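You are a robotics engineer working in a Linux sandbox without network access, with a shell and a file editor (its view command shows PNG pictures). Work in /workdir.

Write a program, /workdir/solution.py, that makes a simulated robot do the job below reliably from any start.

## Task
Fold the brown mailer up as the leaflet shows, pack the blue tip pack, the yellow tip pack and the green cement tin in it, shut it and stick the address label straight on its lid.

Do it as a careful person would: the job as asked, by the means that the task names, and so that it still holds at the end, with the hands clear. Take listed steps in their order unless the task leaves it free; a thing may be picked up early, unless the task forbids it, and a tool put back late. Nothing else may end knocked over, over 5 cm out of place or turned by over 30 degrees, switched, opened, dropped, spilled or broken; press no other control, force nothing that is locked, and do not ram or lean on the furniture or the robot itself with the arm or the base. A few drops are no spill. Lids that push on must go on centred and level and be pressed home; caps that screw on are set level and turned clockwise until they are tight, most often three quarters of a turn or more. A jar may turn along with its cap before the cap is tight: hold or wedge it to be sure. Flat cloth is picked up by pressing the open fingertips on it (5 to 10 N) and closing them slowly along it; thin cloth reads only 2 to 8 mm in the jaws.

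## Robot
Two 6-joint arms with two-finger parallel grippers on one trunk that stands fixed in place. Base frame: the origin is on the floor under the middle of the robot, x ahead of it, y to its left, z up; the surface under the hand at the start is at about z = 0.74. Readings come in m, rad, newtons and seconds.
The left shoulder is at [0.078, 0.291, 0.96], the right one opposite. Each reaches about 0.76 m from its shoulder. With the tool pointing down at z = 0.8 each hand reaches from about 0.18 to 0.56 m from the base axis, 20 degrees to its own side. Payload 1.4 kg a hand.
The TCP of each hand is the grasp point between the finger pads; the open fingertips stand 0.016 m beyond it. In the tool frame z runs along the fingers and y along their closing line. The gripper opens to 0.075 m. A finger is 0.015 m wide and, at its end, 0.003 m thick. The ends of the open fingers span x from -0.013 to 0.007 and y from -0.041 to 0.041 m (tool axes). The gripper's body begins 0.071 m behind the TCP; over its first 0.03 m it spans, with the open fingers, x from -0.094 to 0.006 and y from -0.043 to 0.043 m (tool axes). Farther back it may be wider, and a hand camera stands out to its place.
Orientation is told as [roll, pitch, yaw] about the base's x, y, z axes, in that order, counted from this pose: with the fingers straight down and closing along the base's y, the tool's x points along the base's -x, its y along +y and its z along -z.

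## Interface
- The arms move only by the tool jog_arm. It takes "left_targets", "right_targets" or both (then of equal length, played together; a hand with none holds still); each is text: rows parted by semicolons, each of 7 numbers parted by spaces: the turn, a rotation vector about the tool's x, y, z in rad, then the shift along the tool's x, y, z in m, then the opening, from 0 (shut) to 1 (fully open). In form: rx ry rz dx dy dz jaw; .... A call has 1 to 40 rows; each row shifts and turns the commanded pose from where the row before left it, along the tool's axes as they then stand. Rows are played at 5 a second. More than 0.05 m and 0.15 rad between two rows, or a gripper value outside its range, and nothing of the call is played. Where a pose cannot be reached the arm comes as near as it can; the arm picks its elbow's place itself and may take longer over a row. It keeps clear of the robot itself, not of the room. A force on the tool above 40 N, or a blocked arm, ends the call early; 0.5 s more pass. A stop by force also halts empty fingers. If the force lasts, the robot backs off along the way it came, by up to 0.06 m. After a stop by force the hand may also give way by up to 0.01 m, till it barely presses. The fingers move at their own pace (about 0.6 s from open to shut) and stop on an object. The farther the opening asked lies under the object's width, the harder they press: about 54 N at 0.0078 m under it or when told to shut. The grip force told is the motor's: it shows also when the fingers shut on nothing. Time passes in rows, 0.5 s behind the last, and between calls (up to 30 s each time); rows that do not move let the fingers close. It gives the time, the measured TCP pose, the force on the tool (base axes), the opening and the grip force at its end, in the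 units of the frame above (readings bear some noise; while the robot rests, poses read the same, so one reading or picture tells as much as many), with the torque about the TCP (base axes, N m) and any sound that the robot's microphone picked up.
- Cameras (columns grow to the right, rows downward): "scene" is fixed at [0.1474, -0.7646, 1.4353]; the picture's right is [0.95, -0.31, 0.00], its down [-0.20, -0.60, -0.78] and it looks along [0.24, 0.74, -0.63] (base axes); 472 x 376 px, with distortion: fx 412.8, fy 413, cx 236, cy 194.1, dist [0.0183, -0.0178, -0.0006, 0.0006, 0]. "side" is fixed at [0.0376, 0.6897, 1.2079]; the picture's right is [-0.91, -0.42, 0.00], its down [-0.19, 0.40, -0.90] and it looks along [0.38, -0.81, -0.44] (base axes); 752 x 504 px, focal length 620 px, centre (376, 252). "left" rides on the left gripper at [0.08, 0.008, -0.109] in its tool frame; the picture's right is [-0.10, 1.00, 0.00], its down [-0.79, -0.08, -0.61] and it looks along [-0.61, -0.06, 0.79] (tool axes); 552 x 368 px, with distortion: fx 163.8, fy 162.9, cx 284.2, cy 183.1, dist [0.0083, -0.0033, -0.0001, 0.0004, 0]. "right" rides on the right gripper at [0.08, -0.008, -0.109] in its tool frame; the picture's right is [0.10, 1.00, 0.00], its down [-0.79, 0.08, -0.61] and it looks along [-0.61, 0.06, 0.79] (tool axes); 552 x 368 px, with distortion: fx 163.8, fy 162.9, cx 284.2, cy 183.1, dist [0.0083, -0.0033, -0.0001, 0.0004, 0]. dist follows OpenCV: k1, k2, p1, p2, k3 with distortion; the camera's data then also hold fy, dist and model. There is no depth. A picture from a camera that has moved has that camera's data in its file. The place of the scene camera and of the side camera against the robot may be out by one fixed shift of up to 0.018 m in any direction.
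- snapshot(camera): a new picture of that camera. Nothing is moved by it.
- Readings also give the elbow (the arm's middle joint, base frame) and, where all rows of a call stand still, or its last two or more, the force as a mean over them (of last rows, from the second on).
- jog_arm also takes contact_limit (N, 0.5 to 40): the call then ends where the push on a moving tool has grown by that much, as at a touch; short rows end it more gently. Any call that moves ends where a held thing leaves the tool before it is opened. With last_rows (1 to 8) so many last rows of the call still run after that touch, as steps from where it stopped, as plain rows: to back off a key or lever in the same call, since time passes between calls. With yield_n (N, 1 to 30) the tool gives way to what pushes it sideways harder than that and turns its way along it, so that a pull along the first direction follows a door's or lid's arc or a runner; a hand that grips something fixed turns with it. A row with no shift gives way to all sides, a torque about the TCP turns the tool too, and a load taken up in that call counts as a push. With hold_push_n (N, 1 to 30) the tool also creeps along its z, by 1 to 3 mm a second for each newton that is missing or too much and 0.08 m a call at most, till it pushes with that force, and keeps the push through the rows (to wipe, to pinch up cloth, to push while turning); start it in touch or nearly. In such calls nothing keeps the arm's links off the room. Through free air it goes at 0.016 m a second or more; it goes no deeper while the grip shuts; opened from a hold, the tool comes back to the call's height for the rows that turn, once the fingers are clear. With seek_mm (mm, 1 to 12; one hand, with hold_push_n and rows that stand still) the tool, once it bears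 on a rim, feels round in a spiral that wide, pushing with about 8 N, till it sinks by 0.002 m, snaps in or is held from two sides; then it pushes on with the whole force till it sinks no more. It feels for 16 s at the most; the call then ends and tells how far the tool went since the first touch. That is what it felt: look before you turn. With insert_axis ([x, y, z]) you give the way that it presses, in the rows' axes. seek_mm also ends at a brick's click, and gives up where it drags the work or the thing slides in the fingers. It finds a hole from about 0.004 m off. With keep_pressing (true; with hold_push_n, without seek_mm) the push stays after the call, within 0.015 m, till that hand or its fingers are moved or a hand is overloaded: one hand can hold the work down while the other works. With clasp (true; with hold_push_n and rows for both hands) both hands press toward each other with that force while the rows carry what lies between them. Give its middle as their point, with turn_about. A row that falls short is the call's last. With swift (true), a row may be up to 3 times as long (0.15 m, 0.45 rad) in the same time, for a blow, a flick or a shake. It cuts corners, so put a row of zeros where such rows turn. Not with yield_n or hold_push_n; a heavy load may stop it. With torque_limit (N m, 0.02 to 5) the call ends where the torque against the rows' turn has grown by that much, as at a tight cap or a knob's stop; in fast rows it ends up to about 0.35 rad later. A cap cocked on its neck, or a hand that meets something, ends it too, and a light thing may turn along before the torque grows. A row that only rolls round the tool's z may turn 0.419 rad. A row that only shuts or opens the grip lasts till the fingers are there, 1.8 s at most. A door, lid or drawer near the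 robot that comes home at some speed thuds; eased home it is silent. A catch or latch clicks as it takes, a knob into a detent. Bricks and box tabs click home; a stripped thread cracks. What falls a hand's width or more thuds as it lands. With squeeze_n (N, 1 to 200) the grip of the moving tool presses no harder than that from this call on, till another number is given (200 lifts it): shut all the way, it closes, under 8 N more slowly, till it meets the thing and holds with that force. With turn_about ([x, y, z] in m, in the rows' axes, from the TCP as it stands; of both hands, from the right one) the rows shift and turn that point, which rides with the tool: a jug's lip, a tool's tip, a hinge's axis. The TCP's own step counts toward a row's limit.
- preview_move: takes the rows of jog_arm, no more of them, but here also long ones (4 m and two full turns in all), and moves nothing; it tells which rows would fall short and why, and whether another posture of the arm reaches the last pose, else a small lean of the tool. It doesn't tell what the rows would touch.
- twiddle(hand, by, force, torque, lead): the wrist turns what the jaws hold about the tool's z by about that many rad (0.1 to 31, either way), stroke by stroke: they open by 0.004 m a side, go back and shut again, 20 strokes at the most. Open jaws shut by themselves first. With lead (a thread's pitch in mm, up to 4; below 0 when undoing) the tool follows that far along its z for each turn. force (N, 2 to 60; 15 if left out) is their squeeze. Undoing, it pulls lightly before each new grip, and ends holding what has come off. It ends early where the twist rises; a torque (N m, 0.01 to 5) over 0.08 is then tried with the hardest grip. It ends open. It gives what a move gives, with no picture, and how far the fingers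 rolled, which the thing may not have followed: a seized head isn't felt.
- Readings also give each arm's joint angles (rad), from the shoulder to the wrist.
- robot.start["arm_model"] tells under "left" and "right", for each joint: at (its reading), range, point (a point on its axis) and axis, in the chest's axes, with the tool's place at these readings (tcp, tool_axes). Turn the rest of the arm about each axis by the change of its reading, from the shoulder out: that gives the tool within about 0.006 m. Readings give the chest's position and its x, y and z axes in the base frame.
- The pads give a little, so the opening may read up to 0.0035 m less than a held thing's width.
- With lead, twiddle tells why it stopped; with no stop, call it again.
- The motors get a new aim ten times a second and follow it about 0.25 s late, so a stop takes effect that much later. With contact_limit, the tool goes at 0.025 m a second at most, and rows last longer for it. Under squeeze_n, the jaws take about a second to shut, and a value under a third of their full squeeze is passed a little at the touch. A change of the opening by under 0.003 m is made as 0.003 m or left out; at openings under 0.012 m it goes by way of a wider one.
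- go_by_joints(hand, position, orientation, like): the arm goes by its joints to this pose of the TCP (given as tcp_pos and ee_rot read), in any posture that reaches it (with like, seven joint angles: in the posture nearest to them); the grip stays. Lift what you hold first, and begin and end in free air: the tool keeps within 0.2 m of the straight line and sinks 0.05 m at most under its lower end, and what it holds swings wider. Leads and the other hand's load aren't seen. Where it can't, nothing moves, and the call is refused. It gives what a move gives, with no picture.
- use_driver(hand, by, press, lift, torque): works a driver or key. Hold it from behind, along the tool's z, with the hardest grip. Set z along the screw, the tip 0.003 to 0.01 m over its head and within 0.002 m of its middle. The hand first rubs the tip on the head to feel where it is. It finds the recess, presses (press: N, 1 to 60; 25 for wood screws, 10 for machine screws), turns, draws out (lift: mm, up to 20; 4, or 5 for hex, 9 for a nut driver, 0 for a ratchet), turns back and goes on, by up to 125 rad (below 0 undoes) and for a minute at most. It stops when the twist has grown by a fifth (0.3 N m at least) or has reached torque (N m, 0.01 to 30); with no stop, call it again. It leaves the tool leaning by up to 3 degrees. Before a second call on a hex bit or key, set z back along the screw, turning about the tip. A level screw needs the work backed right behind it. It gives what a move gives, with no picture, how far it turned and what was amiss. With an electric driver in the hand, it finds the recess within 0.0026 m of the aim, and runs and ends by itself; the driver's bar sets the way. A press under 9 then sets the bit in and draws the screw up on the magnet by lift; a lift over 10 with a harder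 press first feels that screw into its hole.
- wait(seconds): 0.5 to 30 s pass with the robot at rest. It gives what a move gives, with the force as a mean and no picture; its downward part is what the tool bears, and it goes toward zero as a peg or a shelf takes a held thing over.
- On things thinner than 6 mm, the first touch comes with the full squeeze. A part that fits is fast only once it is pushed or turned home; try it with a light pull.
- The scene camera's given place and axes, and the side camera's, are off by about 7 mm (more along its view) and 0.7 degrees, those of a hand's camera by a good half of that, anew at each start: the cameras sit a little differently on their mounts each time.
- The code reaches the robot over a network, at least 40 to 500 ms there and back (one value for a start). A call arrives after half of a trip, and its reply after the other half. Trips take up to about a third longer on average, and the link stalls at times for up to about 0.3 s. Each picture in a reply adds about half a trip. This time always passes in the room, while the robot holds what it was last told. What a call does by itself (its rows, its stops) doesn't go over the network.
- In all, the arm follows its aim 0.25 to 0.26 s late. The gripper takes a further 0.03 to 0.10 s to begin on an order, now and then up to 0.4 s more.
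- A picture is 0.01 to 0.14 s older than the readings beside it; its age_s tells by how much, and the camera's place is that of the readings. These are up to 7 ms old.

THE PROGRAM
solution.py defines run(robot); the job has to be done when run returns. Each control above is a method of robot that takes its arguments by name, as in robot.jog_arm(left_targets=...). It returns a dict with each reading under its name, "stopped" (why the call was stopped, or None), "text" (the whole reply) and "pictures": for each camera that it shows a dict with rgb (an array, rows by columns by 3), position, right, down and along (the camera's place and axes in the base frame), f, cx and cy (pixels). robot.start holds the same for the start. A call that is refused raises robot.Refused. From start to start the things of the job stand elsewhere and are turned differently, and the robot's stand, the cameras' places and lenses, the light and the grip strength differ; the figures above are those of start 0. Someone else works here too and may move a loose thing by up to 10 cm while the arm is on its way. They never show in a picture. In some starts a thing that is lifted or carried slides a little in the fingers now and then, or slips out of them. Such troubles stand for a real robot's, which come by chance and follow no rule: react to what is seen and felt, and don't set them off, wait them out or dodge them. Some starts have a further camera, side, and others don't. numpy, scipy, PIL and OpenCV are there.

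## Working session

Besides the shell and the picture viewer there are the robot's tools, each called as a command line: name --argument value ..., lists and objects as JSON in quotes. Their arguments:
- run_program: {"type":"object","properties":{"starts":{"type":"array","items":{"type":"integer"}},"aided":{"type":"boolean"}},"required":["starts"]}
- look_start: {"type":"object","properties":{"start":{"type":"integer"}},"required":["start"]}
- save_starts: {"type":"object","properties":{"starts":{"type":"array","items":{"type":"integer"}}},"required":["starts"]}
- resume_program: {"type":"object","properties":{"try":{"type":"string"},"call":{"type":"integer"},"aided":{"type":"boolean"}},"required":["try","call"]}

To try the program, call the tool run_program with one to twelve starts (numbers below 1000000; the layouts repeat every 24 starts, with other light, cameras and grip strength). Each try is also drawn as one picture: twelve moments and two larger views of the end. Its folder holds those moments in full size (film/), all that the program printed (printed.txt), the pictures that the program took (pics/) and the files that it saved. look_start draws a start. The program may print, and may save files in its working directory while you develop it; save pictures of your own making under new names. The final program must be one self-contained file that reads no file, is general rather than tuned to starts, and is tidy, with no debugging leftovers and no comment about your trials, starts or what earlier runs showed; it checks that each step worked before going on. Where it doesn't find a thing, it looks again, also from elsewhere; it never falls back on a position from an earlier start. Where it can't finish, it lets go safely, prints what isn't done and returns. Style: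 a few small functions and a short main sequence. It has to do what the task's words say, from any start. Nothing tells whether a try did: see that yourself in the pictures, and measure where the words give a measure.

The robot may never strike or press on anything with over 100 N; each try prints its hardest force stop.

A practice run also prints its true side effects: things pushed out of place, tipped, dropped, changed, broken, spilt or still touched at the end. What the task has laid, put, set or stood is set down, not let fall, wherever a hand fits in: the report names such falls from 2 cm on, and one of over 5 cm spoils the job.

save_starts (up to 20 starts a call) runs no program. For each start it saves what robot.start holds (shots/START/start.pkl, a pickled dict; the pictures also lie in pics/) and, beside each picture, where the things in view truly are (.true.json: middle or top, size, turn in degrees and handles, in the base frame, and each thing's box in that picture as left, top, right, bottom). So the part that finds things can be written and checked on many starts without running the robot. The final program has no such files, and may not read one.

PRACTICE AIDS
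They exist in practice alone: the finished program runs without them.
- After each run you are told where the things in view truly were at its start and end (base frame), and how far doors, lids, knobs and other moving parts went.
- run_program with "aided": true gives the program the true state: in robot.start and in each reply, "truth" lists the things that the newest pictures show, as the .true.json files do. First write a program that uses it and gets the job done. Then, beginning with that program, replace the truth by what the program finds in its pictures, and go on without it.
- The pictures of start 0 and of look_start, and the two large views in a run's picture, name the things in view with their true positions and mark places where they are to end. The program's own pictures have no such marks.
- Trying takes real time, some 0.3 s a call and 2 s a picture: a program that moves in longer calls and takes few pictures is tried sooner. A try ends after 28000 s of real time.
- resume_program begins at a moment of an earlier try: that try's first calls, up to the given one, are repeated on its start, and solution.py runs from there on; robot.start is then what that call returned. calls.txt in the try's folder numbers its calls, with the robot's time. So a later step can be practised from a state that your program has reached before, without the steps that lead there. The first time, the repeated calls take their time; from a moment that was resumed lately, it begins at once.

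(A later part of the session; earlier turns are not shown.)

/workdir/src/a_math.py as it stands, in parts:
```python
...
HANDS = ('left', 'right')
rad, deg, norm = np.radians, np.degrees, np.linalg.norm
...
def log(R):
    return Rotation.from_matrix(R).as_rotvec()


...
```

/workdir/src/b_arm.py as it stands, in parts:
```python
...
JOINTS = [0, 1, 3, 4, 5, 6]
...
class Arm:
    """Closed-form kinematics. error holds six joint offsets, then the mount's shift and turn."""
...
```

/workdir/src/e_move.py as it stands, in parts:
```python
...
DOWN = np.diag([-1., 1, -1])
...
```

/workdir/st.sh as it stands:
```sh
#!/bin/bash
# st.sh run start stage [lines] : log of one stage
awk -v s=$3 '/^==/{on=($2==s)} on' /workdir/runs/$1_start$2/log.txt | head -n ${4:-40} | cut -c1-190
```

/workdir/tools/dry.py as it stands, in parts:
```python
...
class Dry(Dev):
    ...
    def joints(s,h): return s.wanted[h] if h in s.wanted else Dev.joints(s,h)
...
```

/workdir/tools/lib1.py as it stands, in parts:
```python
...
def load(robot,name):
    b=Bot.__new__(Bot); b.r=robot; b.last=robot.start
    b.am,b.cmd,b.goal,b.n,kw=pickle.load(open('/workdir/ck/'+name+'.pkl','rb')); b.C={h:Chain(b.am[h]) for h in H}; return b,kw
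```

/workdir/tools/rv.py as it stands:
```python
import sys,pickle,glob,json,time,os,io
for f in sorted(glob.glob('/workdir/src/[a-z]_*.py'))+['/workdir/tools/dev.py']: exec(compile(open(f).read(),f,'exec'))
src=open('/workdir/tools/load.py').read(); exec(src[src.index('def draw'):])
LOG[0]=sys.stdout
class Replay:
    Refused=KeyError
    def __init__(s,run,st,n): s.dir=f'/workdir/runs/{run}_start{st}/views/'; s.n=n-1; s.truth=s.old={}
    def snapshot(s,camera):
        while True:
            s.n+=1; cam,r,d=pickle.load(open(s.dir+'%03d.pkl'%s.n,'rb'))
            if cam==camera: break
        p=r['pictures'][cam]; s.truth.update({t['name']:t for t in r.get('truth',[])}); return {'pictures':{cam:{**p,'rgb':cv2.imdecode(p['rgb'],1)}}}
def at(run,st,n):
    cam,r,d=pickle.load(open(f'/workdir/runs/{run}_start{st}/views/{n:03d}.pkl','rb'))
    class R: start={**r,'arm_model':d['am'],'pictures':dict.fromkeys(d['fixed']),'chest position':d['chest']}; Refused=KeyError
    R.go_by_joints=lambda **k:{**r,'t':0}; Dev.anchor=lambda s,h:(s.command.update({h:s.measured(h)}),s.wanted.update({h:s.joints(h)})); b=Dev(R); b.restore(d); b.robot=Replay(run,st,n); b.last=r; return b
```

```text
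truly, parts that move: brown mailer right outer wall turns from 90 (shut) to 0 (open) degrees: -0 at the start, -0 to 90.5 on the way, 89.6 at the end; brown mailer right front ear turns from 90 (shut) to 0 (open) degrees: -0 at the start, -6 to 157 on the way, 89.5 at the end; brown mailer right wall top turns from 90 (shut) to 0 (open) degrees: 0 at the start, -3.6 to 94.7 on the way, 88.5 at the end; brown mailer right inner wall turns from 90 (shut) to 0 (open) degrees: 0 at the start, 0 to 138.5 on the way, 91 at the end; brown mailer front wall turns from 90 (shut) to 0 (open) degrees: 0 at the start, 0 to 137.8 on the way, 89.4 at the end; brown mailer right back ear turns from 90 (shut) to 0 (open) degrees: 0 at the start, 0 to 172 on the way, 89.5 at the end; brown mailer back wall turns from 90 (shut) to 0 (open) degrees: -0 at the start, -0 to 91.1 on the way, 91 at the end; brown mailer right lid wing turns from 90 (shut) to 0 (open) degrees: 0 at the start, 0 to 172 on the way, 94.3 at the end

start 129: the program ran to its end; ended at 1069 s after 713 calls; force stops 0; side effects: none; picture: runs/140_start129/film.png
truly, at the start (base frame, m): brown mailer middle [0.449, -0.139, 0.741], turned -83.0 degrees; blue tip pack middle [0.392, 0.171, 0.749], turned 68.0 degrees; brown mailer inside top [0.453, -0.139, 0.743], turned -83.0 degrees; yellow tip pack middle [0.672, 0.168, 0.749], turned 11.0 degrees; green cement tin middle [0.545, 0.124, 0.748], turned -38.0 degrees; address label middle [0.582, -0.43, 0.815], turned -115.0 degrees; brown mailer front wall middle [0.358, -0.151, 0.741], turned to -0.0 degrees (shut 90.0, open 0.0); brown mailer right front ear middle [0.374, -0.27, 0.741], turned to -0.0 degrees (shut 90.0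, open 0.0); brown mailer right outer wall middle [0.467, -0.273, 0.741], turned to -0.0 degrees (shut 90.0, open 0.0); brown mailer right wall top middle [0.472, -0.313, 0.741], turned to 0.0 degrees (shut 90.0, open 0.0); brown mailer left front ear middle [0.343, -0.031, 0.741], turned to -0.0 degrees (shut 90.0, open 0.0); brown mailer right inner wall middle [0.476, -0.351, 0.741], turned to 0.0 degrees (shut 90.0, open 0.0); brown mailer back wall middle [0.542, -0.127, 0.741], turned to -0.0 degrees (shut 90.0, open 0.0); brown mailer left outer wall middle [0.432, -0.005, 0.741], turned to -0.0 degrees (shut 90.0, open 0.0); brown mailer right back ear middle [0.556, -0.247, 0.741], turned to 0.0 degrees (shut 90.0, open 0.0); brown mailer left wall top middle [0.427, 0.034, 0.741], turned to 0.0 degrees (shut 90.0, open 0.0)
truly, at the end (base frame, m): brown mailer middle [0.412, -0.008, 0.741], turned -92.0 degrees; address label middle [0.414, -0.03, 0.814], turned -92.0 degrees; brown mailer right wall top middle [0.409, -0.103, 0.814], turned to 91.3 degrees (shut 90.0, open 0.0); brown mailer left wall top middle [0.415, 0.088, 0.814], turned to 90.4 degrees (shut 90.0, open 0.0); brown mailer right front ear middle [0.377, -0.102, 0.777], turned to 89.5 degrees (shut 90.0, open 0.0); brown mailer right outer wall middle [0.409, -0.106, 0.778], turned to 89.6 degrees (shut 90.0, open 0.0); brown mailer right lid wing middle [0.411, -0.095, 0.785], turned to 89.2 degrees (shut 90.0, open 0.0); brown mailer right inner wall middle [0.409, -0.099, 0.778], turned to 88.1 degrees (shut 90.0, open 0.0); brown mailer left outer wall middle [0.415, 0.091, 0.778], turned to 89.6 degrees (shut 90.0, open 0.0); brown mailer left inner wall middle [0.415, 0.084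, 0.779], turned to 89.1 degrees (shut 90.0, open 0.0); brown mailer lid middle [0.412, -0.008, 0.812], turned to 91.5 degrees (shut 90.0, open 0.0); brown mailer front wall middle [0.355, -0.006, 0.778], turned to 89.4 degrees (shut 90.0, open 0.0); brown mailer tuck flap middle [0.358, -0.006, 0.777], turned to 88.2 degrees (shut 90.0, open 0.0); brown mailer back wall middle [0.468, -0.009, 0.778], turned to 91.0 degrees (shut 90.0, open 0.0); label feeder middle [0.605, -0.441, 0.777], turned -115.0 degrees; white dye bottle middle [0.385, -0.68, 0.782], turned -90.0 degrees
truly, parts that move: brown mailer front wall turns from 90 (shut) to 0 (open) degrees: -0 at the start, -0 to 138.3 on the way, 89.4 at the end; brown mailer right front ear turns from 90 (shut) to 0 (open) degrees: -0 at the start, -6.9 to 156.5 on the way, 89.5 at the end; brown mailer right outer wall turns from 90 (shut) to 0 (open) degrees: -0 at the start, -0 to 90.5 on the way, 89.6 at the end; brown mailer right wall top turns from 90 (shut) to 0 (open) degrees: 0 at the start, -1.4 to 94.8 on the way, 91.3 at the end; brown mailer left front ear turns from 90 (shut) to 0 (open) degrees: -0 at the start, -5.8 to 156.8 on the way, 89.5 at the end; brown mailer right inner wall turns from 90 (shut) to 0 (open) degrees: 0 at the start, 0 to 137.3 on the way, 88.1 at the end; brown mailer back wall turns from 90 (shut) to 0 (open) degrees: -0 at the start, -0.1 to 91.1 on the way, 91 at the end; brown mailer left outer wall turns from 90 (shut) to 0 (open) degrees: -0 at the start, -0.1 to 90.5 on the way, 89.6 at the end
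Trying again, as the right hand missed its grip.
Trying again, as the right hand missed its grip.
Trying again, as the left hand missed its grip.

start 130: the program ran to its end; ended at 1083 s after 605 calls; force stops 0; side effects: none; picture: runs/140_start130/film.png
truly, at the start (base frame, m): brown mailer middle [0.342, -0.008, 0.741], turned -79.0 degrees; blue tip pack middle [0.401, 0.282, 0.749], turned 167.0 degrees; brown mailer inside top [0.346, -0.007, 0.743], turned -79.0 degrees; yellow tip pack middle [0.511, 0.315, 0.749], turned 66.0 degrees; green cement tin middle [0.618, 0.267, 0.748], turned -80.0 degrees; address label middle [0.554, -0.278, 0.815], turned -105.0 degrees; white dye bottle middle [0.335, -0.53, 0.782], turned -90.0 degrees; brown mailer left inner wall middle [0.303, 0.203, 0.741], turned to 0.0 degrees (shut 90.0, open 0.0); brown mailer left wall top middle [0.31, 0.164, 0.741], turned to 0.0 degrees (shut 90.0, open 0.0); brown mailer left outer wall middle [0.318, 0.125, 0.741], turned to -0.0 degrees (shut 90.0, open 0.0); brown mailer left back ear middle [0.41, 0.127, 0.741], turned to 0.0 degrees (shut 90.0, open 0.0); dauber brush middle [0.445, -0.53, 0.778], turned 90.0 degrees; brown mailer left front ear middle [0.23, 0.093, 0.741], turned to -0.0 degrees (shut 90.0, open 0.0); brown polish tin middle [0.335, -0.62, 0.757], turned 90.0 degrees; brown mailer left lid wing middle [0.502, 0.138, 0.741], turned to 0.0 degrees (shut 90.0, open 0.0); brown mailer right inner wall middle [0.382, -0.218, 0.741], turned to 0.0 degrees (shut 90.0, open 0.0)
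truly, at the end (base frame, m): address label middle [0.394, -0.032, 0.815], turned -89.0 degrees; brown mailer right wall top middle [0.397, -0.109, 0.814], turned to 91.6 degrees (shut 90.0, open 0.0); brown mailer left wall top middle [0.393, 0.081, 0.814], turned to 91.0 degrees (shut 90.0, open 0.0); brown mailer right front ear middle [0.366, -0.11, 0.777], turned to 89.5 degrees (shut 90.0, open 0.0); brown mailer right outer wall middle [0.397, -0.113, 0.778], turned to 89.6 degrees (shut 90.0, open 0.0); brown mailer right lid wing middle [0.399, -0.101, 0.785], turned to 90.5 degrees (shut 90.0, open 0.0); brown mailer right inner wall middle [0.397, -0.105, 0.778], turned to 87.9 degrees (shut 90.0, open 0.0); brown mailer left outer wall middle [0.393, 0.084, 0.778], turned to 89.6 degrees (shut 90.0, open 0.0); white dye bottle middle [0.335, -0.53, 0.782], turned -90.0 degrees; brown mailer left inner wall middle [0.393, 0.077, 0.778], turned to 88.5 degrees (shut 90.0, open 0.0); dauber brush middle [0.445, -0.53, 0.778], turned 90.0 degrees; brown mailer lid middle [0.396, -0.014, 0.812], turned to 91.5 degrees (shut 90.0, open 0.0); label feeder middle [0.579, -0.285, 0.777], turned -105.0 degrees; brown mailer front wall middle [0.338, -0.015, 0.778], turned to 89.4 degrees (shut 90.0, open 0.0); brown mailer tuck flap middle [0.341, -0.015, 0.777], turned to 88.2 degrees (shut 90.0, open 0.0); brown mailer back wall middle [0.451, -0.013, 0.778], turned to 90.9 degrees (shut 90.0, open 0.0)
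truly, parts that move: brown mailer left inner wall turns from 90 (shut) to 0 (open) degrees: 0 at the start, 0 to 137 on the way, 88.5 at the end; brown mailer left wall top turns from 90 (shut) to 0 (open) degrees: 0 at the start, -1.6 to 94.9 on the way, 91 at the end; brown mailer left outer wall turns from 90 (shut) to 0 (open) degrees: -0 at the start, -0 to 90.4 on the way, 89.6 at the end; brown mailer left back ear turns from 90 (shut) to 0 (open) degrees: 0 at the start, 0 to 172 on the way, 89.5 at the end; brown mailer left front ear turns from 90 (shut) to 0 (open) degrees: -0 at the start, -7.7 to 156.8 on the way, 89.5 at the end; brown mailer left lid wing turns from 90 (shut) to 0 (open) degrees: 0 at the start, 0 to 169.5 on the way, 91.6 at the end; brown mailer right inner wall turns from 90 (shut) to 0 (open) degrees: 0 at the start, 0 to 138.5 on the way, 87.9 at the end; brown mailer right wall top turns from 90 (shut) to 0 (open) degrees: 0 at the start, -3.4 to 94.9 on the way, 91.6 at the end

start 131: the program ran to its end; ended at 945 s after 603 calls; force stops 0; side effects: none; picture: runs/140_start131/film.png
truly, at the start (base frame, m): brown mailer middle [0.421, -0.001, 0.741], turned -98.0 degrees; blue tip pack middle [0.369, 0.274, 0.749], turned -116.0 degrees; brown mailer inside top [0.425, -0.002, 0.743], turned -98.0 degrees; yellow tip pack middle [0.552, 0.285, 0.749], turned 166.0 degrees; green cement tin middle [0.632, 0.183, 0.748], turned 66.0 degrees; address label middle [0.54, -0.367, 0.815], turned -99.0 degrees; brown mailer right front ear middle [0.313, -0.107, 0.741], turned to -0.0 degrees (shut 90.0, open 0.0); brown mailer front wall middle [0.329, 0.012, 0.741], turned to -0.0 degrees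 (shut 90.0, open 0.0); brown mailer left front ear middle [0.347, 0.131, 0.741], turned to -0.0 degrees (shut 90.0, open 0.0); brown mailer right outer wall middle [0.402, -0.135, 0.741], turned to -0.0 degrees (shut 90.0, open 0.0); brown mailer right wall top middle [0.396, -0.174, 0.741], turned to 0.0 degrees (shut 90.0, open 0.0); brown mailer right inner wall middle [0.391, -0.213, 0.741], turned to 0.0 degrees (shut 90.0, open 0.0); brown mailer left outer wall middle [0.439, 0.133, 0.741], turned to -0.0 degrees (shut 90.0, open 0.0); brown mailer left wall top middle [0.445, 0.172, 0.741], turned to 0.0 degrees (shut 90.0, open 0.0); brown mailer left inner wall middle [0.45, 0.211, 0.741], turned to 0.0 degrees (shut 90.0, open 0.0); brown mailer right back ear middle [0.495, -0.133, 0.741], turned to 0.0 degrees (shut 90.0, open 0.0)
truly, at the end (base frame, m): address label middle [0.403, -0.032, 0.815], turned -89.0 degrees; brown mailer right wall top middle [0.405, -0.107, 0.814], turned to 91.9 degrees (shut 90.0, open 0.0); brown mailer right front ear middle [0.373, -0.107, 0.777], turned to 89.5 degrees (shut 90.0, open 0.0); brown mailer left wall top middle [0.402, 0.084, 0.814], turned to 92.1 degrees (shut 90.0, open 0.0); brown mailer right outer wall middle [0.405, -0.11, 0.778], turned to 89.6 degrees (shut 90.0, open 0.0); brown mailer right lid wing middle [0.407, -0.099, 0.785], turned to 89.2 degrees (shut 90.0, open 0.0); brown mailer right inner wall middle [0.405, -0.103, 0.778], turned to 87.5 degrees (shut 90.0, open 0.0); brown mailer left outer wall middle [0.402, 0.087, 0.778], turned to 89.6 degrees (shut 90.0, open 0.0); brown mailer left inner wall middle [0.402, 0.08, 0.778], turned to 87.4 degrees (shut 90.0, open 0.0);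 label feeder middle [0.565, -0.371, 0.777], turned -99.0 degrees; brown mailer lid middle [0.404, -0.012, 0.812], turned to 91.4 degrees (shut 90.0, open 0.0); brown mailer front wall middle [0.346, -0.013, 0.778], turned to 89.4 degrees (shut 90.0, open 0.0); white dye bottle middle [0.385, -0.58, 0.782], turned -90.0 degrees; brown mailer back wall middle [0.459, -0.011, 0.778], turned to 91.0 degrees (shut 90.0, open 0.0); dauber brush middle [0.495, -0.58, 0.778], turned 90.0 degrees; brown polish tin middle [0.385, -0.67, 0.757], turned 90.0 degrees
truly, parts that move: brown mailer right front ear turns from 90 (shut) to 0 (open) degrees: -0 at the start, -7.6 to 156 on the way, 89.5 at the end; brown mailer front wall turns from 90 (shut) to 0 (open) degrees: -0 at the start, -0 to 138.5 on the way, 89.4 at the end; brown mailer left front ear turns from 90 (shut) to 0 (open) degrees: -0 at the start, -6.4 to 157.3 on the way, 89.5 at the end; brown mailer right outer wall turns from 90 (shut) to 0 (open) degrees: -0 at the start, -0 to 90.4 on the way, 89.6 at the end; brown mailer right wall top turns from 90 (shut) to 0 (open) degrees: 0 at the start, -3.5 to 94.9 on the way, 91.9 at the end; brown mailer right inner wall turns from 90 (shut) to 0 (open) degrees: 0 at the start, 0 to 138.1 on the way, 87.5 at the end; brown mailer left outer wall turns from 90 (shut) to 0 (open) degrees: -0 at the start, -0 to 90.4 on the way, 89.6 at the end; brown mailer left wall top turns from 90 (shut) to 0 (open) degrees: 0 at the start, -1.5 to 94.9 on the way, 92.1 at the end

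start 132: the program ran to its end; ended at 1017 s after 728 calls; force stops 0; side effects: parcel flap is still touched; picture: runs/140_start132/film.png
truly, at the start (base frame, m): brown mailer middle [0.434, -0.084, 0.741], turned -81.0 degrees; blue tip pack middle [0.406, 0.233, 0.749], turned 107.0 degrees; brown mailer inside top [0.437, -0.083, 0.743], turned -81.0 degrees; yellow tip pack middle [0.589, 0.238, 0.749], turned 104.0 degrees; green cement tin middle [0.498, 0.234, 0.748], turned -135.0 degrees; address label middle [0.57, -0.384, 0.815], turned -115.0 degrees; white dye bottle middle [0.385, -0.63, 0.782], turned -90.0 degrees; brown mailer right front ear middle [0.362, -0.217, 0.741], turned to -0.0 degrees (shut 90.0, open 0.0); brown mailer right inner wall middle [0.467, -0.295, 0.741], turned to 0.0 degrees (shut 90.0, open 0.0); brown mailer right wall top middle [0.461, -0.257, 0.741], turned to 0.0 degrees (shut 90.0, open 0.0); dauber brush middle [0.495, -0.63, 0.778], turned 90.0 degrees; brown mailer right outer wall middle [0.455, -0.217, 0.741], turned to -0.0 degrees (shut 90.0, open 0.0); brown polish tin middle [0.385, -0.72, 0.757], turned 90.0 degrees; label feeder middle [0.594, -0.395, 0.777], turned -115.0 degrees; brown mailer front wall middle [0.342, -0.098, 0.741], turned to -0.0 degrees (shut 90.0, open 0.0); black polish lid middle [0.495, -0.72, 0.747], turned 90.0 degrees
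truly, at the end (base frame, m): brown mailer middle [0.466, 0.296, 0.825], turned -173.0 degrees; blue tip pack middle [0.424, 0.289, 0.774], turned 97.0 degrees; brown mailer inside top [0.465, 0.292, 0.826], turned -173.0 degrees; yellow tip pack middle [0.408, 0.29, 0.783], turned 97.0 degrees; green cement tin middle [0.45, 0.3, 0.819], turned 135.0 degrees; address label middle [0.57, -0.384, 0.815], turned -115.0 degrees; brown mailer tuck flap middle [0.292, 0.273, 0.931], turned to -13.9 degrees (shut 90.0, open 0.0); brown mailer left lid wing middle [0.424, 0.259, 0.986], turned to 0.4 degrees (shut 90.0, open 0.0); brown mailer lid middle [0.365, 0.252, 0.888], turned to 23.7 degrees (shut 90.0, open 0.0); brown mailer left wall top middle [0.453, 0.295, 0.944], turned to 92.2 degrees (shut 90.0, open 0.0); brown mailer left inner wall middle [0.482, 0.298, 0.922], turned to 87.3 degrees (shut 90.0, open 0.0); brown mailer left outer wall middle [0.485, 0.299, 0.928], turned to 89.6 degrees (shut 90.0, open 0.0); brown mailer right lid wing middle [0.327, 0.272, 0.806], turned to 85.3 degrees (shut 90.0, open 0.0); brown mailer back wall middle [0.441, 0.237, 0.844], turned to 91.1 degrees (shut 90.0, open 0.0); brown mailer front wall middle [0.429, 0.349, 0.844], turned to 89.4 degrees (shut 90.0, open 0.0); brown mailer right wall top middle [0.355, 0.284, 0.781], turned to 91.6 degrees (shut 90.0, open 0.0)
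truly, parts that move: brown mailer right front ear turns from 90 (shut) to 0 (open) degrees: -0 at the start, -8.4 to 157.3 on the way, 89.5 at the end; brown mailer right inner wall turns from 90 (shut) to 0 (open) degrees: 0 at the start, -0.1 to 137.3 on the way, 87.8 at the end; brown mailer right wall top turns from 90 (shut) to 0 (open) degrees: 0 at the start, -2.6 to 92.9 on the way, 91.6 at the end; brown mailer right outer wall turns from 90 (shut) to 0 (open) degrees: -0 at the start, -0 to 90.4 on the way, 89.6 at the end; brown mailer front wall turns from 90 (shut) to 0 (open) degrees: -0 at the start, -0 to 138.9 on the way, 89.4 at the end; brown mailer right back ear turns from 90 (shut) to 0 (open) degrees: 0 at the start, 0 to 172 on the way, 89.5 at the end; brown mailer left front ear turns from 90 (shut) to 0 (open) degrees: -0 at the start, -6.9 to 157.4 on the way, 89.5 at the end; brown mailer back wall turns from 90 (shut) to 0 (open) degrees: -0 at the start, -0.1 to 91.1 on the way, 91.1 at the end
Trying again, as a move was cut short: stopped in row 2 (right hand): the arm was blocked (hand on something outside); the commanded pose is now the measured one.
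Trying again, as a move was cut short: stopped in row 10 (right hand): the arm was blocked (hand on something outside); the commanded pose is now the measured one.
Trying again, as a move was cut short: stopped in row 2 (right hand): the arm was blocked (hand on something outside); the commanded pose is now the measured one.
Trying again, as the front has not stayed up.
Trying again, as the card is jammed.
Trying again, as the right wing has not stayed up.
Trying again, as the mailer is not to be made out.
Trying again, as the mailer is not to be made out.
FAILED at stage 17 the mailer is not to be made out

start 133: the program ran to its end; ended at 1121 s after 684 calls; force stops 0; side effects: none; picture: runs/140_start133/film.png
truly, at the start (base frame, m): brown mailer middle [0.393, -0.047, 0.741], turned -57.0 degrees; blue tip pack middle [0.483, 0.269, 0.749], turned 6.0 degrees; brown mailer inside top [0.396, -0.045, 0.743], turned -57.0 degrees; yellow tip pack middle [0.682, 0.186, 0.749], turned -80.0 degrees; green cement tin middle [0.599, 0.242, 0.748], turned -159.0 degrees; address label middle [0.545, -0.369, 0.815], turned -109.0 degrees; brown mailer front wall middle [0.315, -0.098, 0.741], turned to -0.0 degrees (shut 90.0, open 0.0); brown mailer left front ear middle [0.25, 0.004, 0.741], turned to -0.0 degrees (shut 90.0, open 0.0); brown mailer right front ear middle [0.382, -0.198, 0.741], turned to -0.0 degrees (shut 90.0, open 0.0); brown mailer left outer wall middle [0.319, 0.066, 0.741], turned to -0.0 degrees (shut 90.0, open 0.0); brown mailer left wall top middle [0.297, 0.099, 0.741], turned to 0.0 degrees (shut 90.0, open 0.0); brown mailer right outer wall middle [0.467, -0.16, 0.741], turned to -0.0 degrees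 (shut 90.0, open 0.0); brown mailer left inner wall middle [0.276, 0.132, 0.741], turned to 0.0 degrees (shut 90.0, open 0.0); brown mailer back wall middle [0.471, 0.004, 0.741], turned to -0.0 degrees (shut 90.0, open 0.0); brown mailer left back ear middle [0.404, 0.104, 0.741], turned to 0.0 degrees (shut 90.0, open 0.0); brown mailer right wall top middle [0.489, -0.193, 0.741], turned to 0.0 degrees (shut 90.0, open 0.0)
truly, at the end (base frame, m): address label middle [0.394, -0.028, 0.815], turned -88.0 degrees; brown mailer right wall top middle [0.398, -0.102, 0.814], turned to 92.2 degrees (shut 90.0, open 0.0); brown mailer left wall top middle [0.391, 0.088, 0.814], turned to 92.0 degrees (shut 90.0, open 0.0); brown mailer right front ear middle [0.366, -0.103, 0.777], turned to 89.5 degrees (shut 90.0, open 0.0); brown mailer right outer wall middle [0.398, -0.105, 0.778], turned to 89.6 degrees (shut 90.0, open 0.0); brown mailer left outer wall middle [0.391, 0.092, 0.778], turned to 89.6 degrees (shut 90.0, open 0.0); brown mailer right lid wing middle [0.399, -0.093, 0.785], turned to 92.0 degrees (shut 90.0, open 0.0); brown mailer right inner wall middle [0.398, -0.098, 0.778], turned to 87.2 degrees (shut 90.0, open 0.0); brown mailer left inner wall middle [0.391, 0.084, 0.778], turned to 87.4 degrees (shut 90.0, open 0.0); brown mailer lid middle [0.395, -0.007, 0.812], turned to 91.4 degrees (shut 90.0, open 0.0); label feeder middle [0.569, -0.377, 0.777], turned -109.0 degrees; white dye bottle middle [0.335, -0.58, 0.782], turned -90.0 degrees; brown mailer front wall middle [0.338, -0.009, 0.778], turned to 89.3 degrees (shut 90.0, open 0.0); brown mailer tuck flap middle [0.341, -0.009, 0.777], turned to 88.2 degrees (shut 90.0, open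 0.0); dauber brush middle [0.445, -0.58, 0.778], turned 90.0 degrees; brown mailer back wall middle [0.45, -0.005, 0.778], turned to 91.0 degrees (shut 90.0, open 0.0)
truly, parts that move: brown mailer front wall turns from 90 (shut) to 0 (open) degrees: -0 at the start, -0 to 138.4 on the way, 89.3 at the end; brown mailer left front ear turns from 90 (shut) to 0 (open) degrees: -0 at the start, -5.6 to 156.7 on the way, 89.5 at the end; brown mailer right front ear turns from 90 (shut) to 0 (open) degrees: -0 at the start, -6.5 to 156.4 on the way, 89.5 at the end; brown mailer left outer wall turns from 90 (shut) to 0 (open) degrees: -0 at the start, -0 to 90.4 on the way, 89.6 at the end; brown mailer left wall top turns from 90 (shut) to 0 (open) degrees: 0 at the start, -0.1 to 94.9 on the way, 92 at the end; brown mailer right outer wall turns from 90 (shut) to 0 (open) degrees: -0 at the start, -0 to 90.4 on the way, 89.6 at the end; brown mailer left inner wall turns from 90 (shut) to 0 (open) degrees: 0 at the start, 0 to 134.7 on the way, 87.4 at the end; brown mailer back wall turns from 90 (shut) to 0 (open) degrees: -0 at the start, -0 to 91.1 on the way, 91 at the end
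Trying again, as a move was cut short: stopped in row 9 (left hand): the arm was blocked (hand on something outside); the commanded pose is now the measured one.
Trying again, as the yellow tip pack has moved.

start 134: the program ran to its end; ended at 1103 s after 650 calls; force stops 0; side effects: none; picture: runs/140_start134/film.png
truly, at the start (base frame, m): brown mailer middle [0.392, 0.033, 0.741], turned -65.0 degrees; blue tip pack middle [0.456, 0.353, 0.749], turned 115.0 degrees; brown mailer inside top [0.396, 0.035, 0.743], turned -65.0 degrees; yellow tip pack middle [0.653, 0.332, 0.749], turned -21.0 degrees; green cement tin middle [0.76, 0.339, 0.748], turned -170.0 degrees; address label middle [0.599, -0.198, 0.815], turned -81.0 degrees; brown mailer right front ear middle [0.359, -0.114, 0.741], turned to -0.0 degrees (shut 90.0, open 0.0); brown mailer front wall middle [0.308, -0.005, 0.741], turned to -0.0 degrees (shut 90.0, open 0.0); brown mailer right outer wall middle [0.448, -0.089, 0.741], turned to -0.0 degrees (shut 90.0, open 0.0); brown mailer right wall top middle [0.465, -0.126, 0.741], turned to 0.0 degrees (shut 90.0, open 0.0); brown mailer left inner wall middle [0.303, 0.228, 0.741], turned to 0.0 degrees (shut 90.0, open 0.0); brown mailer left wall top middle [0.319, 0.192, 0.741], turned to 0.0 degrees (shut 90.0, open 0.0); brown mailer right inner wall middle [0.481, -0.161, 0.741], turned to 0.0 degrees (shut 90.0, open 0.0); brown mailer left outer wall middle [0.336, 0.156, 0.741], turned to -0.0 degrees (shut 90.0, open 0.0); brown mailer left front ear middle [0.259, 0.105, 0.741], turned to -0.0 degrees (shut 90.0, open 0.0); brown mailer right back ear middle [0.525, -0.038, 0.741], turned to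 0.0 degrees (shut 90.0, open 0.0)
truly, at the end (base frame, m): brown mailer middle [0.391, -0.011, 0.741], turned -87.0 degrees; address label middle [0.389, -0.03, 0.815], turned -86.0 degrees; brown mailer right wall top middle [0.397, -0.106, 0.814], turned to 92.3 degrees (shut 90.0, open 0.0); brown mailer left wall top middle [0.386, 0.084, 0.814], turned to 90.4 degrees (shut 90.0, open 0.0); white dye bottle middle [0.385, -0.48, 0.782], turned -90.0 degrees; brown mailer right front ear middle [0.365, -0.108, 0.777], turned to 89.5 degrees (shut 90.0, open 0.0); brown mailer right outer wall middle [0.397, -0.109, 0.778], turned to 89.6 degrees (shut 90.0, open 0.0); brown mailer right lid wing middle [0.398, -0.096, 0.785], turned to 92.8 degrees (shut 90.0, open 0.0); brown mailer right inner wall middle [0.396, -0.102, 0.778], turned to 87.1 degrees (shut 90.0, open 0.0); brown mailer left outer wall middle [0.386, 0.087, 0.778], turned to 89.6 degrees (shut 90.0, open 0.0); brown mailer left inner wall middle [0.386, 0.08, 0.779], turned to 89.1 degrees (shut 90.0, open 0.0); dauber brush middle [0.495, -0.48, 0.778], turned 90.0 degrees; brown mailer lid middle [0.392, -0.011, 0.812], turned to 91.4 degrees (shut 90.0, open 0.0); brown mailer front wall middle [0.334, -0.014, 0.778], turned to 89.3 degrees (shut 90.0, open 0.0); brown mailer tuck flap middle [0.337, -0.014, 0.777], turned to 88.2 degrees (shut 90.0, open 0.0); brown polish tin middle [0.385, -0.57, 0.757], turned 90.0 degrees
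truly, parts that move: brown mailer right front ear turns from 90 (shut) to 0 (open) degrees: -0 at the start, -7.1 to 156.5 on the way, 89.5 at the end; brown mailer front wall turns from 90 (shut) to 0 (open) degrees: -0 at the start, -0 to 138.4 on the way, 89.3 at the end; brown mailer right outer wall turns from 90 (shut) to 0 (open) degrees: -0 at the start, -0 to 90.4 on the way, 89.6 at the end; brown mailer right wall top turns from 90 (shut) to 0 (open) degrees: 0 at the start, -1.6 to 94.8 on the way, 92.3 at the end; brown mailer left inner wall turns from 90 (shut) to 0 (open) degrees: 0 at the start, 0 to 139.8 on the way, 89.1 at the end; brown mailer left wall top turns from 90 (shut) to 0 (open) degrees: 0 at the start, -3.5 to 94.2 on the way, 90.4 at the end; brown mailer right inner wall turns from 90 (shut) to 0 (open) degrees: 0 at the start, 0 to 136.4 on the way, 87.1 at the end; brown mailer left outer wall turns from 90 (shut) to 0 (open) degrees: -0 at the start, -0 to 90.5 on the way, 89.6 at the end

start 135: the program ran to its end; ended at 1121 s after 637 calls; force stops 0; side effects: none; picture: runs/140_start135/film.png
truly, at the start (base frame, m): brown mailer middle [0.41, -0.035, 0.741], turned -73.0 degrees; blue tip pack middle [0.408, 0.296, 0.749], turned 3.0 degrees; brown mailer inside top [0.414, -0.034, 0.743], turned -73.0 degrees; yellow tip pack middle [0.469, 0.226, 0.749], turned -2.0 degrees; green cement tin middle [0.578, 0.285, 0.748], turned -112.0 degrees; address label middle [0.278, -0.305, 0.815], turned -68.0 degrees; brown mailer front wall middle [0.321, -0.062, 0.741], turned to 0.0 degrees (shut 90.0, open 0.0); brown mailer right front ear middle [0.357, -0.177, 0.741], turned to -0.0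 degrees (shut 90.0, open 0.0); brown mailer left front ear middle [0.287, 0.053, 0.741], turned to -0.0 degrees (shut 90.0, open 0.0); brown mailer right outer wall middle [0.449, -0.165, 0.741], turned to -0.0 degrees (shut 90.0, open 0.0); label feeder middle [0.302, -0.296, 0.777], turned -68.0 degrees; brown mailer left inner wall middle [0.348, 0.169, 0.741], turned to 0.0 degrees (shut 90.0, open 0.0); brown mailer right wall top middle [0.461, -0.203, 0.741], turned to 0.0 degrees (shut 90.0, open 0.0); brown mailer left wall top middle [0.359, 0.132, 0.741], turned to 0.0 degrees (shut 90.0, open 0.0); brown mailer left outer wall middle [0.371, 0.094, 0.741], turned to -0.0 degrees (shut 90.0, open 0.0); brown mailer back wall middle [0.499, -0.008, 0.741], turned to -0.0 degrees (shut 90.0, open 0.0)
truly, at the end (base frame, m): address label middle [0.444, -0.017, 0.815], turned -54.0 degrees; label feeder middle [0.302, -0.296, 0.777], turned -68.0 degrees; brown mailer left wall top middle [0.377, 0.078, 0.814], turned to 92.0 degrees (shut 90.0, open 0.0); brown mailer left outer wall middle [0.375, 0.081, 0.778], turned to 89.6 degrees (shut 90.0, open 0.0); brown mailer left lid wing middle [0.383, 0.073, 0.785], turned to 89.9 degrees (shut 90.0, open 0.0); brown mailer left inner wall middle [0.379, 0.075, 0.778], turned to 87.5 degrees (shut 90.0, open 0.0); brown mailer left front ear middle [0.351, 0.06, 0.777], turned to 89.5 degrees (shut 90.0, open 0.0); brown mailer right front ear middle [0.462, -0.095, 0.777], turned to 89.5 degrees (shut 90.0, open 0.0); brown mailer right wall top middle [0.488, -0.077, 0.814], turned to 92.1 degrees (shut 90.0, open 0.0); brown mailer front wall middle [0.386, -0.032, 0.778], turned to 89.3 degrees (shut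 90.0, open 0.0); brown mailer tuck flap middle [0.388, -0.031, 0.777], turned to 88.3 degrees (shut 90.0, open 0.0); white dye bottle middle [0.285, -0.58, 0.782], turned -90.0 degrees; brown mailer right lid wing middle [0.485, -0.069, 0.785], turned to 89.7 degrees (shut 90.0, open 0.0); brown mailer right outer wall middle [0.49, -0.079, 0.778], turned to 89.6 degrees (shut 90.0, open 0.0); brown mailer right inner wall middle [0.485, -0.074, 0.778], turned to 87.3 degrees (shut 90.0, open 0.0); brown mailer lid middle [0.433, 0.001, 0.812], turned to 91.4 degrees (shut 90.0, open 0.0)
truly, parts that move: brown mailer front wall turns from 90 (shut) to 0 (open) degrees: 0 at the start, 0 to 137.7 on the way, 89.3 at the end; brown mailer right front ear turns from 90 (shut) to 0 (open) degrees: -0 at the start, -5.6 to 157.1 on the way, 89.5 at the end; brown mailer left front ear turns from 90 (shut) to 0 (open) degrees: -0 at the start, -4.5 to 156 on the way, 89.5 at the end; brown mailer right outer wall turns from 90 (shut) to 0 (open) degrees: -0 at the start, -0 to 90.4 on the way, 89.6 at the end; brown mailer left inner wall turns from 90 (shut) to 0 (open) degrees: 0 at the start, 0 to 139.4 on the way, 87.5 at the end; brown mailer right wall top turns from 90 (shut) to 0 (open) degrees: 0 at the start, -3.4 to 94.3 on the way, 92.1 at the end; brown mailer left wall top turns from 90 (shut) to 0 (open) degrees: 0 at the start, -1.4 to 94.9 on the way, 92 at the end; brown mailer left outer wall turns from 90 (shut) to 0 (open) degrees: -0 at the start, -0 to 90.4 on the way, 89.6 at the end

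start 136: the program ran to its end; ended at 1052 s after 647 calls; force stops 0; side effects: none; picture: runs/140_start136/film.png
truly, at the start (base frame, m): brown mailer middle [0.345, 0.038, 0.741], turned -104.0 degrees; blue tip pack middle [0.487, 0.39, 0.749], turned 175.0 degrees; brown mailer inside top [0.349, 0.037, 0.743], turned -104.0 degrees; yellow tip pack middle [0.533, 0.248, 0.749], turned 47.0 degrees; green cement tin middle [0.645, 0.288, 0.748], turned 135.0 degrees; address label middle [0.391, -0.273, 0.815], turned -78.0 degrees; brown mailer right outer wall middle [0.312, -0.093, 0.741], turned to -0.0 degrees (shut 90.0, open 0.0); brown mailer right wall top middle [0.302, -0.131, 0.741], turned to 0.0 degrees (shut 90.0, open 0.0); brown mailer right back ear middle [0.404, -0.101, 0.741], turned to 0.0 degrees (shut 90.0, open 0.0); brown mailer right inner wall middle [0.292, -0.169, 0.741], turned to 0.0 degrees (shut 90.0, open 0.0); brown mailer right front ear middle [0.227, -0.056, 0.741], turned to -0.0 degrees (shut 90.0, open 0.0); brown mailer back wall middle [0.435, 0.015, 0.741], turned to -0.0 degrees (shut 90.0, open 0.0); brown mailer front wall middle [0.255, 0.061, 0.741], turned to -0.0 degrees (shut 90.0, open 0.0); label feeder middle [0.417, -0.268, 0.777], turned -78.0 degrees; brown mailer right lid wing middle [0.495, -0.118, 0.741], turned to 0.0 degrees (shut 90.0, open 0.0); brown mailer left front ear middle [0.286, 0.177, 0.741], turned to -0.0 degrees (shut 90.0, open 0.0)
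truly, at the end (base frame, m): address label middle [0.395, -0.026, 0.815], turned -88.0 degrees; label feeder middle [0.417, -0.268, 0.777], turned -78.0 degrees; white dye bottle middle [0.335, -0.48, 0.782], turned -90.0 degrees; brown mailer right wall top middle [0.401, -0.103, 0.814], turned to 91.8 degrees (shut 90.0, open 0.0); brown mailer left wall top middle [0.396, 0.087, 0.815], turned to 89.0 degrees (shut 90.0, open 0.0); brown mailer right front ear middle [0.37, -0.104, 0.777], turned to 89.5 degrees (shut 90.0, open 0.0); brown mailer right outer wall middle [0.401, -0.106, 0.778], turned to 89.6 degrees (shut 90.0, open 0.0); brown mailer right lid wing middle [0.403, -0.094, 0.785], turned to 91.0 degrees (shut 90.0, open 0.0); brown mailer right inner wall middle [0.401, -0.099, 0.778], turned to 87.6 degrees (shut 90.0, open 0.0); brown mailer left outer wall middle [0.396, 0.091, 0.778], turned to 89.6 degrees (shut 90.0, open 0.0); brown mailer left inner wall middle [0.396, 0.083, 0.779], turned to 90.4 degrees (shut 90.0, open 0.0); dauber brush middle [0.445, -0.48, 0.778], turned 90.0 degrees; brown mailer lid middle [0.399, -0.008, 0.812], turned to 91.4 degrees (shut 90.0, open 0.0); brown polish tin middle [0.335, -0.57, 0.757], turned 90.0 degrees; brown mailer front wall middle [0.342, -0.01, 0.778], turned to 89.3 degrees (shut 90.0, open 0.0); brown mailer tuck flap middle [0.345, -0.009, 0.777], turned to 88.2 degrees (shut 90.0, open 0.0)
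truly, parts that move: brown mailer right outer wall turns from 90 (shut) to 0 (open) degrees: -0 at the start, -0.1 to 90.5 on the way, 89.6 at the end; brown mailer right wall top turns from 90 (shut) to 0 (open) degrees: 0 at the start, -1 to 94.3 on the way, 91.8 at the end; brown mailer right back ear turns from 90 (shut) to 0 (open) degrees: 0 at the start, 0 to 172 on the way, 89.5 at the end; brown mailer right inner wall turns from 90 (shut) to 0 (open) degrees: 0 at the start, 0 to 135.1 on the way, 87.6 at the end; brown mailer right front ear turns from 90 (shut) to 0 (open) degrees: -0 at the start, -6.5 to 156.7 on the way, 89.5 at the end; brown mailer back wall turns from 90 (shut) to 0 (open) degrees: -0 at the start, -0 to 91.1 on the way, 91 at the end; brown mailer front wall turns from 90 (shut) to 0 (open) degrees: -0 at the start, -0 to 138 on the way, 89.3 at the end; brown mailer right lid wing turns from 90 (shut) to 0 (open) degrees: 0 at the start, 0 to 170.7 on the way, 91 at the end
Trying again, as a move was cut short: out of reach.

start 137: the program ran to its end; ended at 1089 s after 664 calls; force stops 0; side effects: none; picture: runs/140_start137/film.png
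truly, at the start (base frame, m): brown mailer middle [0.451, 0.073, 0.741], turned -114.0 degrees; blue tip pack middle [0.385, 0.319, 0.749], turned -45.0 degrees; brown mailer inside top [0.454, 0.071, 0.743], turned -114.0 degrees; yellow tip pack middle [0.746, 0.346, 0.749], turned 0.0 degrees; green cement tin middle [0.69, 0.236, 0.748], turned -110.0 degrees; address label middle [0.535, -0.327, 0.815], turned -97.0 degrees; brown mailer right front ear middle [0.318, 0.0, 0.741], turned to -0.0 degrees (shut 90.0, open 0.0); brown mailer right wall top middle [0.38, -0.087, 0.741], turned to 0.0 degrees (shut 90.0, open 0.0); brown mailer right outer wall middle [0.396, -0.051, 0.741], turned to -0.0 degrees (shut 90.0, open 0.0); brown mailer right inner wall middle [0.364, -0.123, 0.741], turned to 0.0 degrees (shut 90.0, open 0.0); brown mailer left front ear middle [0.416, 0.22, 0.741], turned to -0.0 degrees (shut 90.0, open 0.0); brown mailer front wall middle [0.366, 0.11, 0.741], turned to -0.0 degrees (shut 90.0, open 0.0); brown mailer left outer wall middle [0.505, 0.196, 0.741], turned to -0.0 degrees (shut 90.0, open 0.0); brown mailer left wall top middle [0.521, 0.233, 0.741], turned to 0.0 degrees (shut 90.0, open 0.0); brown mailer right back ear middle [0.486, -0.074, 0.741], turned to 0.0 degrees (shut 90.0, open 0.0); brown mailer left inner wall middle [0.537, 0.269, 0.741], turned to 0.0 degrees (shut 90.0, open 0.0)
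truly, at the end (base frame, m): address label middle [0.392, -0.03, 0.815], turned -87.0 degrees; brown mailer right wall top middle [0.397, -0.103, 0.814], turned to 92.0 degrees (shut 90.0, open 0.0); brown mailer left wall top middle [0.39, 0.087, 0.814], turned to 91.1 degrees (shut 90.0, open 0.0); brown mailer right front ear middle [0.365, -0.104, 0.777], turned to 89.5 degrees (shut 90.0, open 0.0); brown mailer right outer wall middle [0.397, -0.106, 0.778], turned to 89.6 degrees (shut 90.0, open 0.0); brown mailer right lid wing middle [0.398, -0.095, 0.785], turned to 89.2 degrees (shut 90.0, open 0.0); brown mailer right inner wall middle [0.397, -0.099, 0.778], turned to 87.5 degrees (shut 90.0, open 0.0); brown mailer left outer wall middle [0.39, 0.091, 0.778], turned to 89.6 degrees (shut 90.0, open 0.0); brown mailer left inner wall middle [0.39, 0.083, 0.778], turned to 88.3 degrees (shut 90.0, open 0.0); white dye bottle middle [0.435, -0.53, 0.782], turned -90.0 degrees; label feeder middle [0.561, -0.33, 0.777], turned -97.0 degrees; brown mailer lid middle [0.394, -0.008, 0.812], turned to 91.4 degrees (shut 90.0, open 0.0); brown mailer front wall middle [0.336, -0.01, 0.778], turned to 89.3 degrees (shut 90.0, open 0.0); brown mailer tuck flap middle [0.339, -0.01, 0.777], turned to 88.2 degrees (shut 90.0, open 0.0); brown mailer back wall middle [0.449, -0.006, 0.778], turned to 91.0 degrees (shut 90.0, open 0.0); dauber brush middle [0.545, -0.53, 0.778], turned 90.0 degrees
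truly, parts that move: brown mailer right front ear turns from 90 (shut) to 0 (open) degrees: -0 at the start, -5.8 to 157.4 on the way, 89.5 at the end; brown mailer right wall top turns from 90 (shut) to 0 (open) degrees: 0 at the start, -3.6 to 94.3 on the way, 92 at the end; brown mailer right outer wall turns from 90 (shut) to 0 (open) degrees: -0 at the start, -0 to 90.5 on the way, 89.6 at the end; brown mailer right inner wall turns from 90 (shut) to 0 (open) degrees: 0 at the start, 0 to 139.4 on the way, 87.5 at the end; brown mailer left front ear turns from 90 (shut) to 0 (open) degrees: -0 at the start, -5.1 to 156.4 on the way, 89.5 at the end; brown mailer front wall turns from 90 (shut) to 0 (open) degrees: -0 at the start, -0 to 137.8 on the way, 89.3 at the end; brown mailer left outer wall turns from 90 (shut) to 0 (open) degrees: -0 at the start, -0 to 90.5 on the way, 89.6 at the end; brown mailer left wall top turns from 90 (shut) to 0 (open) degrees: 0 at the start, -1.9 to 94.4 on the way, 91.1 at the end
Trying again, as the right hand missed its grip.
```

```bash
cd /workdir; ./st.sh 140 126 11 8 | cut -c1-150; ./st.sh 140 132 17 22 | cut -c1-200; grep -n 'FAILED' runs/140_start1{29,32,33,36,37}/log.txt | cut -c1-110 | sed 's/runs.140_start//;s/.log.txt//' | head -20
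```

```text
== 11 lay_out 8 call 296 t 508.5
  plan 0.395,-0.010,-90 gct
  FAILED 296 the left hand cannot reach
  look 304 lrsS q0.90 n810 [439 -4] -88.0 err[0 -1] -0.2 
  look 308 lrsS q0.91 n819 [439 -4] -87.9 err[0 -1] -0.1 
  plan 0.395,-0.010,-90 gct
  FAILED 308 the left hand cannot reach
  look 312 lrsS q0.90 n831 [439 -4] -87.9 err[0 -1] -0.2 
== 17 bend_right_wing call 625 t 913.4
  look 627 ls q0.93 n239 [391 -12] -90.1 err[1 0] -0.1 
  pair 3 0 0.11 [205 231 21 182] 0.56 [228 123 173 253] [289]
  look 629 l q0.87 n123 [389 -14] -90.6 err[-1 -2] -0.6 
  pinch 630 l [-58 59 219] d[-1 0 2] F[1 1 -1] w2.1 | [406 -17 741] -91 tilt0 
  pair 3 0 0.27 [92 73 17 146] 0.12 [205 235 -4 177] [74]
  look 637 rsS q0.46 n209 [391 -12] -90.7 err[1 -1] 0.2 
  follow 165 r [40 40 132] d[0 -6 -6] F[-1 1 0] w29.9 | [405 -16 742] -91 tilt0 rw163
  over 647 r [40 40 132] d[0 -6 -6] F[-1 1 0] w29.9 | [405 -16 742] -91 tilt0 rw163
  look 656 lrsS q0.48 n217 [390 -11] -91.1 err[1 -1] -0.2 rw14(86)
  FAILED 656 the right wing has not stayed up
  astray 658 l [-77 61 236] d[-5 1 -10] F[1 0 1] w2.1 | [429 7 766] -91 tilt10 LI-6 rw86 TU-5
  anchor 660 left [1 3 -7] 1.2
  astray 661 l [-287 -90 242] d[23 6 12] F[-4 1 -6] w2.3 | [464 292 824] -172 tilt58 LI25 rw85 TU-14
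  anchor 663 left [0 -8 3] 1.2
  look 673 lrsS q0.01 n308 [390 -11] -91.1 err[-60 -313] 81.8 TILT 59 LI-1(24) TU1(-14) rw14(85)
  look 681 lrsS q0.01 n318 [390 -11] -91.1 err[-60 -313] 81.8 TILT 59 LI-1(24) TU1(-14) rw14(85)
  look 686 lsS q0.04 n471 [390 -11] -91.1 err[-60 -313] 81.8 TILT 59 LI-1(24) TU1(-14) rw14(85)
  FAILED 686 the mailer is not to be made out
  look 694 lrsS q0.01 n303 [390 -11] -91.1 err[-60 -313] 81.8 TILT 59 LI-1(24) TU1(-14) rw14(85)
  look 702 lrsS q0.01 n391 [390 -11] -91.1 err[-60 -313] 81.8 TILT 59 LI-1(24) TU1(-14) rw14(85)
  look 707 lsS q0.03 n516 [390 -11] -91.1 err[-60 -313] 81.8 TILT 59 LI-1(24) TU1(-14) rw14(85)
129:37:  FAILED 102 the right hand missed its grip
129:50:  FAILED 137 the right hand missed its grip
129:198:  FAILED 484 the left hand missed its grip
132:35:  FAILED 90 a move was cut short: stopped in row 2 (right hand): the arm was bloc
132:48:  FAILED 120 a move was cut short: stopped in row 10 (right hand): the arm was bl
132:65:  FAILED 153 a move was cut short: stopped in row 2 (right hand): the arm was blo
132:85:  FAILED 216 the front has not stayed up
132:158:  FAILED 402 the card is jammed
132:266:  FAILED 656 the right wing has not stayed up
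132:274:  FAILED 686 the mailer is not to be made out
132:278:  FAILED 707 the mailer is not to be made out
132:282:  FAILED 728 the mailer is not to be made out
133:96:  FAILED 238 a move was cut short: stopped in row 9 (left hand): the arm was bloc
133:210:  FAILED 502 the yellow tip pack has moved
136:150:  FAILED 351 a move was cut short: out of reach
137:42:  FAILED 111 the right hand missed its grip
```

```bash
cd /workdir && cat > /tmp/t.py <<'E'
exec(open('/workdir/tools/rv.py').read())
import glob,re
rows=[]
for d0 in sorted(glob.glob('/workdir/runs/139_start*')+glob.glob('/workdir/runs/140_start*')):
    arms=None; seen=set()
    for f in sorted(glob.glob(d0+'/views/*.pkl'))[40:300]:
        cam,r,d=pickle.load(open(f,'rb'))
        if cam not in HANDS: continue
        arms=arms or {h:Arm(d['am'][h],np.array(d['chest']),np.zeros(18)) for h in HANDS}
        for h in HANDS:
            g=d['goal'][h]
            if g['force'][2]<-12 and (h,round(g['p'][0],4)) not in seen:
                seen.add((h,round(g['p'][0],4)))
                q=np.array(r[h+'_joint angles'])[JOINTS]; c=arms[h].joints(*d['command'][h][:2])
                R=Rotation.from_euler('xyz', r[h+'_ee_rot']).as_matrix() @ DOWN
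                rows.append((norm(d['command'][h][0]-r[h+'_tcp_pos']),norm(log(R.T@d['command'][h][1])),*(c-q),norm(c-q),int(d0.split('start')[1]),int(f[-7:-4])))
rows=np.array(rows); np.set_printoptions(precision=3,suppress=True); print(len(rows))
print(rows[rows[:,0].argsort()[-5:]]); print(rows[rows[:,1].argsort()[-3:]]); print(abs(rows[:,2:9]).max(0))
print(rows[(rows[:,-2]==133)&(rows[:,-1]>230)&(rows[:,-1]<270)])
E
python3 /tmp/t.py; ./st.sh 140 133 8 16 | tail -8| cut -c1-130
```

```text
323
[[  0.138   0.396  -0.004   0.156   0.086   0.152  -0.046  -0.      0.239 103.    223.   ]
 [  0.139   0.372   0.002   0.147   0.075   0.112   0.158   0.002   0.254 109.    276.   ]
 [  0.14    0.376   0.002   0.141   0.084   0.112   0.163  -0.      0.257 109.    314.   ]
 [  0.142   0.378  -0.008   0.144   0.083   0.109   0.17    0.002   0.261 105.    232.   ]
 [  0.143   0.382  -0.001   0.145   0.079   0.119   0.164   0.003   0.262 105.    195.   ]]
[[  0.133   0.392   0.001   0.145   0.086   0.157   0.054  -0.      0.236 106.    162.   ]
 [  0.132   0.394  -0.      0.153   0.082   0.154  -0.053   0.      0.238 113.    265.   ]
 [  0.138   0.396  -0.004   0.156   0.086   0.152  -0.046  -0.      0.239 103.    223.   ]]
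[0.01  0.166 0.109 0.18  0.177 0.017 0.272]
[[  0.092   0.291   0.002   0.069   0.042   0.18    0.009  -0.001   0.198 133.    264.   ]]
  pair 4 446 0.93 [28 171 24 76] 0.30 [19 359 26 15] [36]
  look 235 l q0.98 n161 [399 -19] -86.2 err[2 0] -0.2 
  NOTE 236 stopped in row 9 (left hand): the arm was blocked (hand on something outside); the commanded pose is now the measured o
  anchor 237 left [0 -1 0] 0.9
  anchor 238 right [0 0 0] 1.9
  FAILED 238 a move was cut short: stopped in row 9 (left hand): the arm was blocked (hand on something outside); the commanded po
  look 246 lrsS q0.98 n876 [397 -20] -86.5 err[0 0] -0.5 
  look 250 lrsS q0.99 n875 [397 -20] -86.5 err[0 0] -0.5 
```

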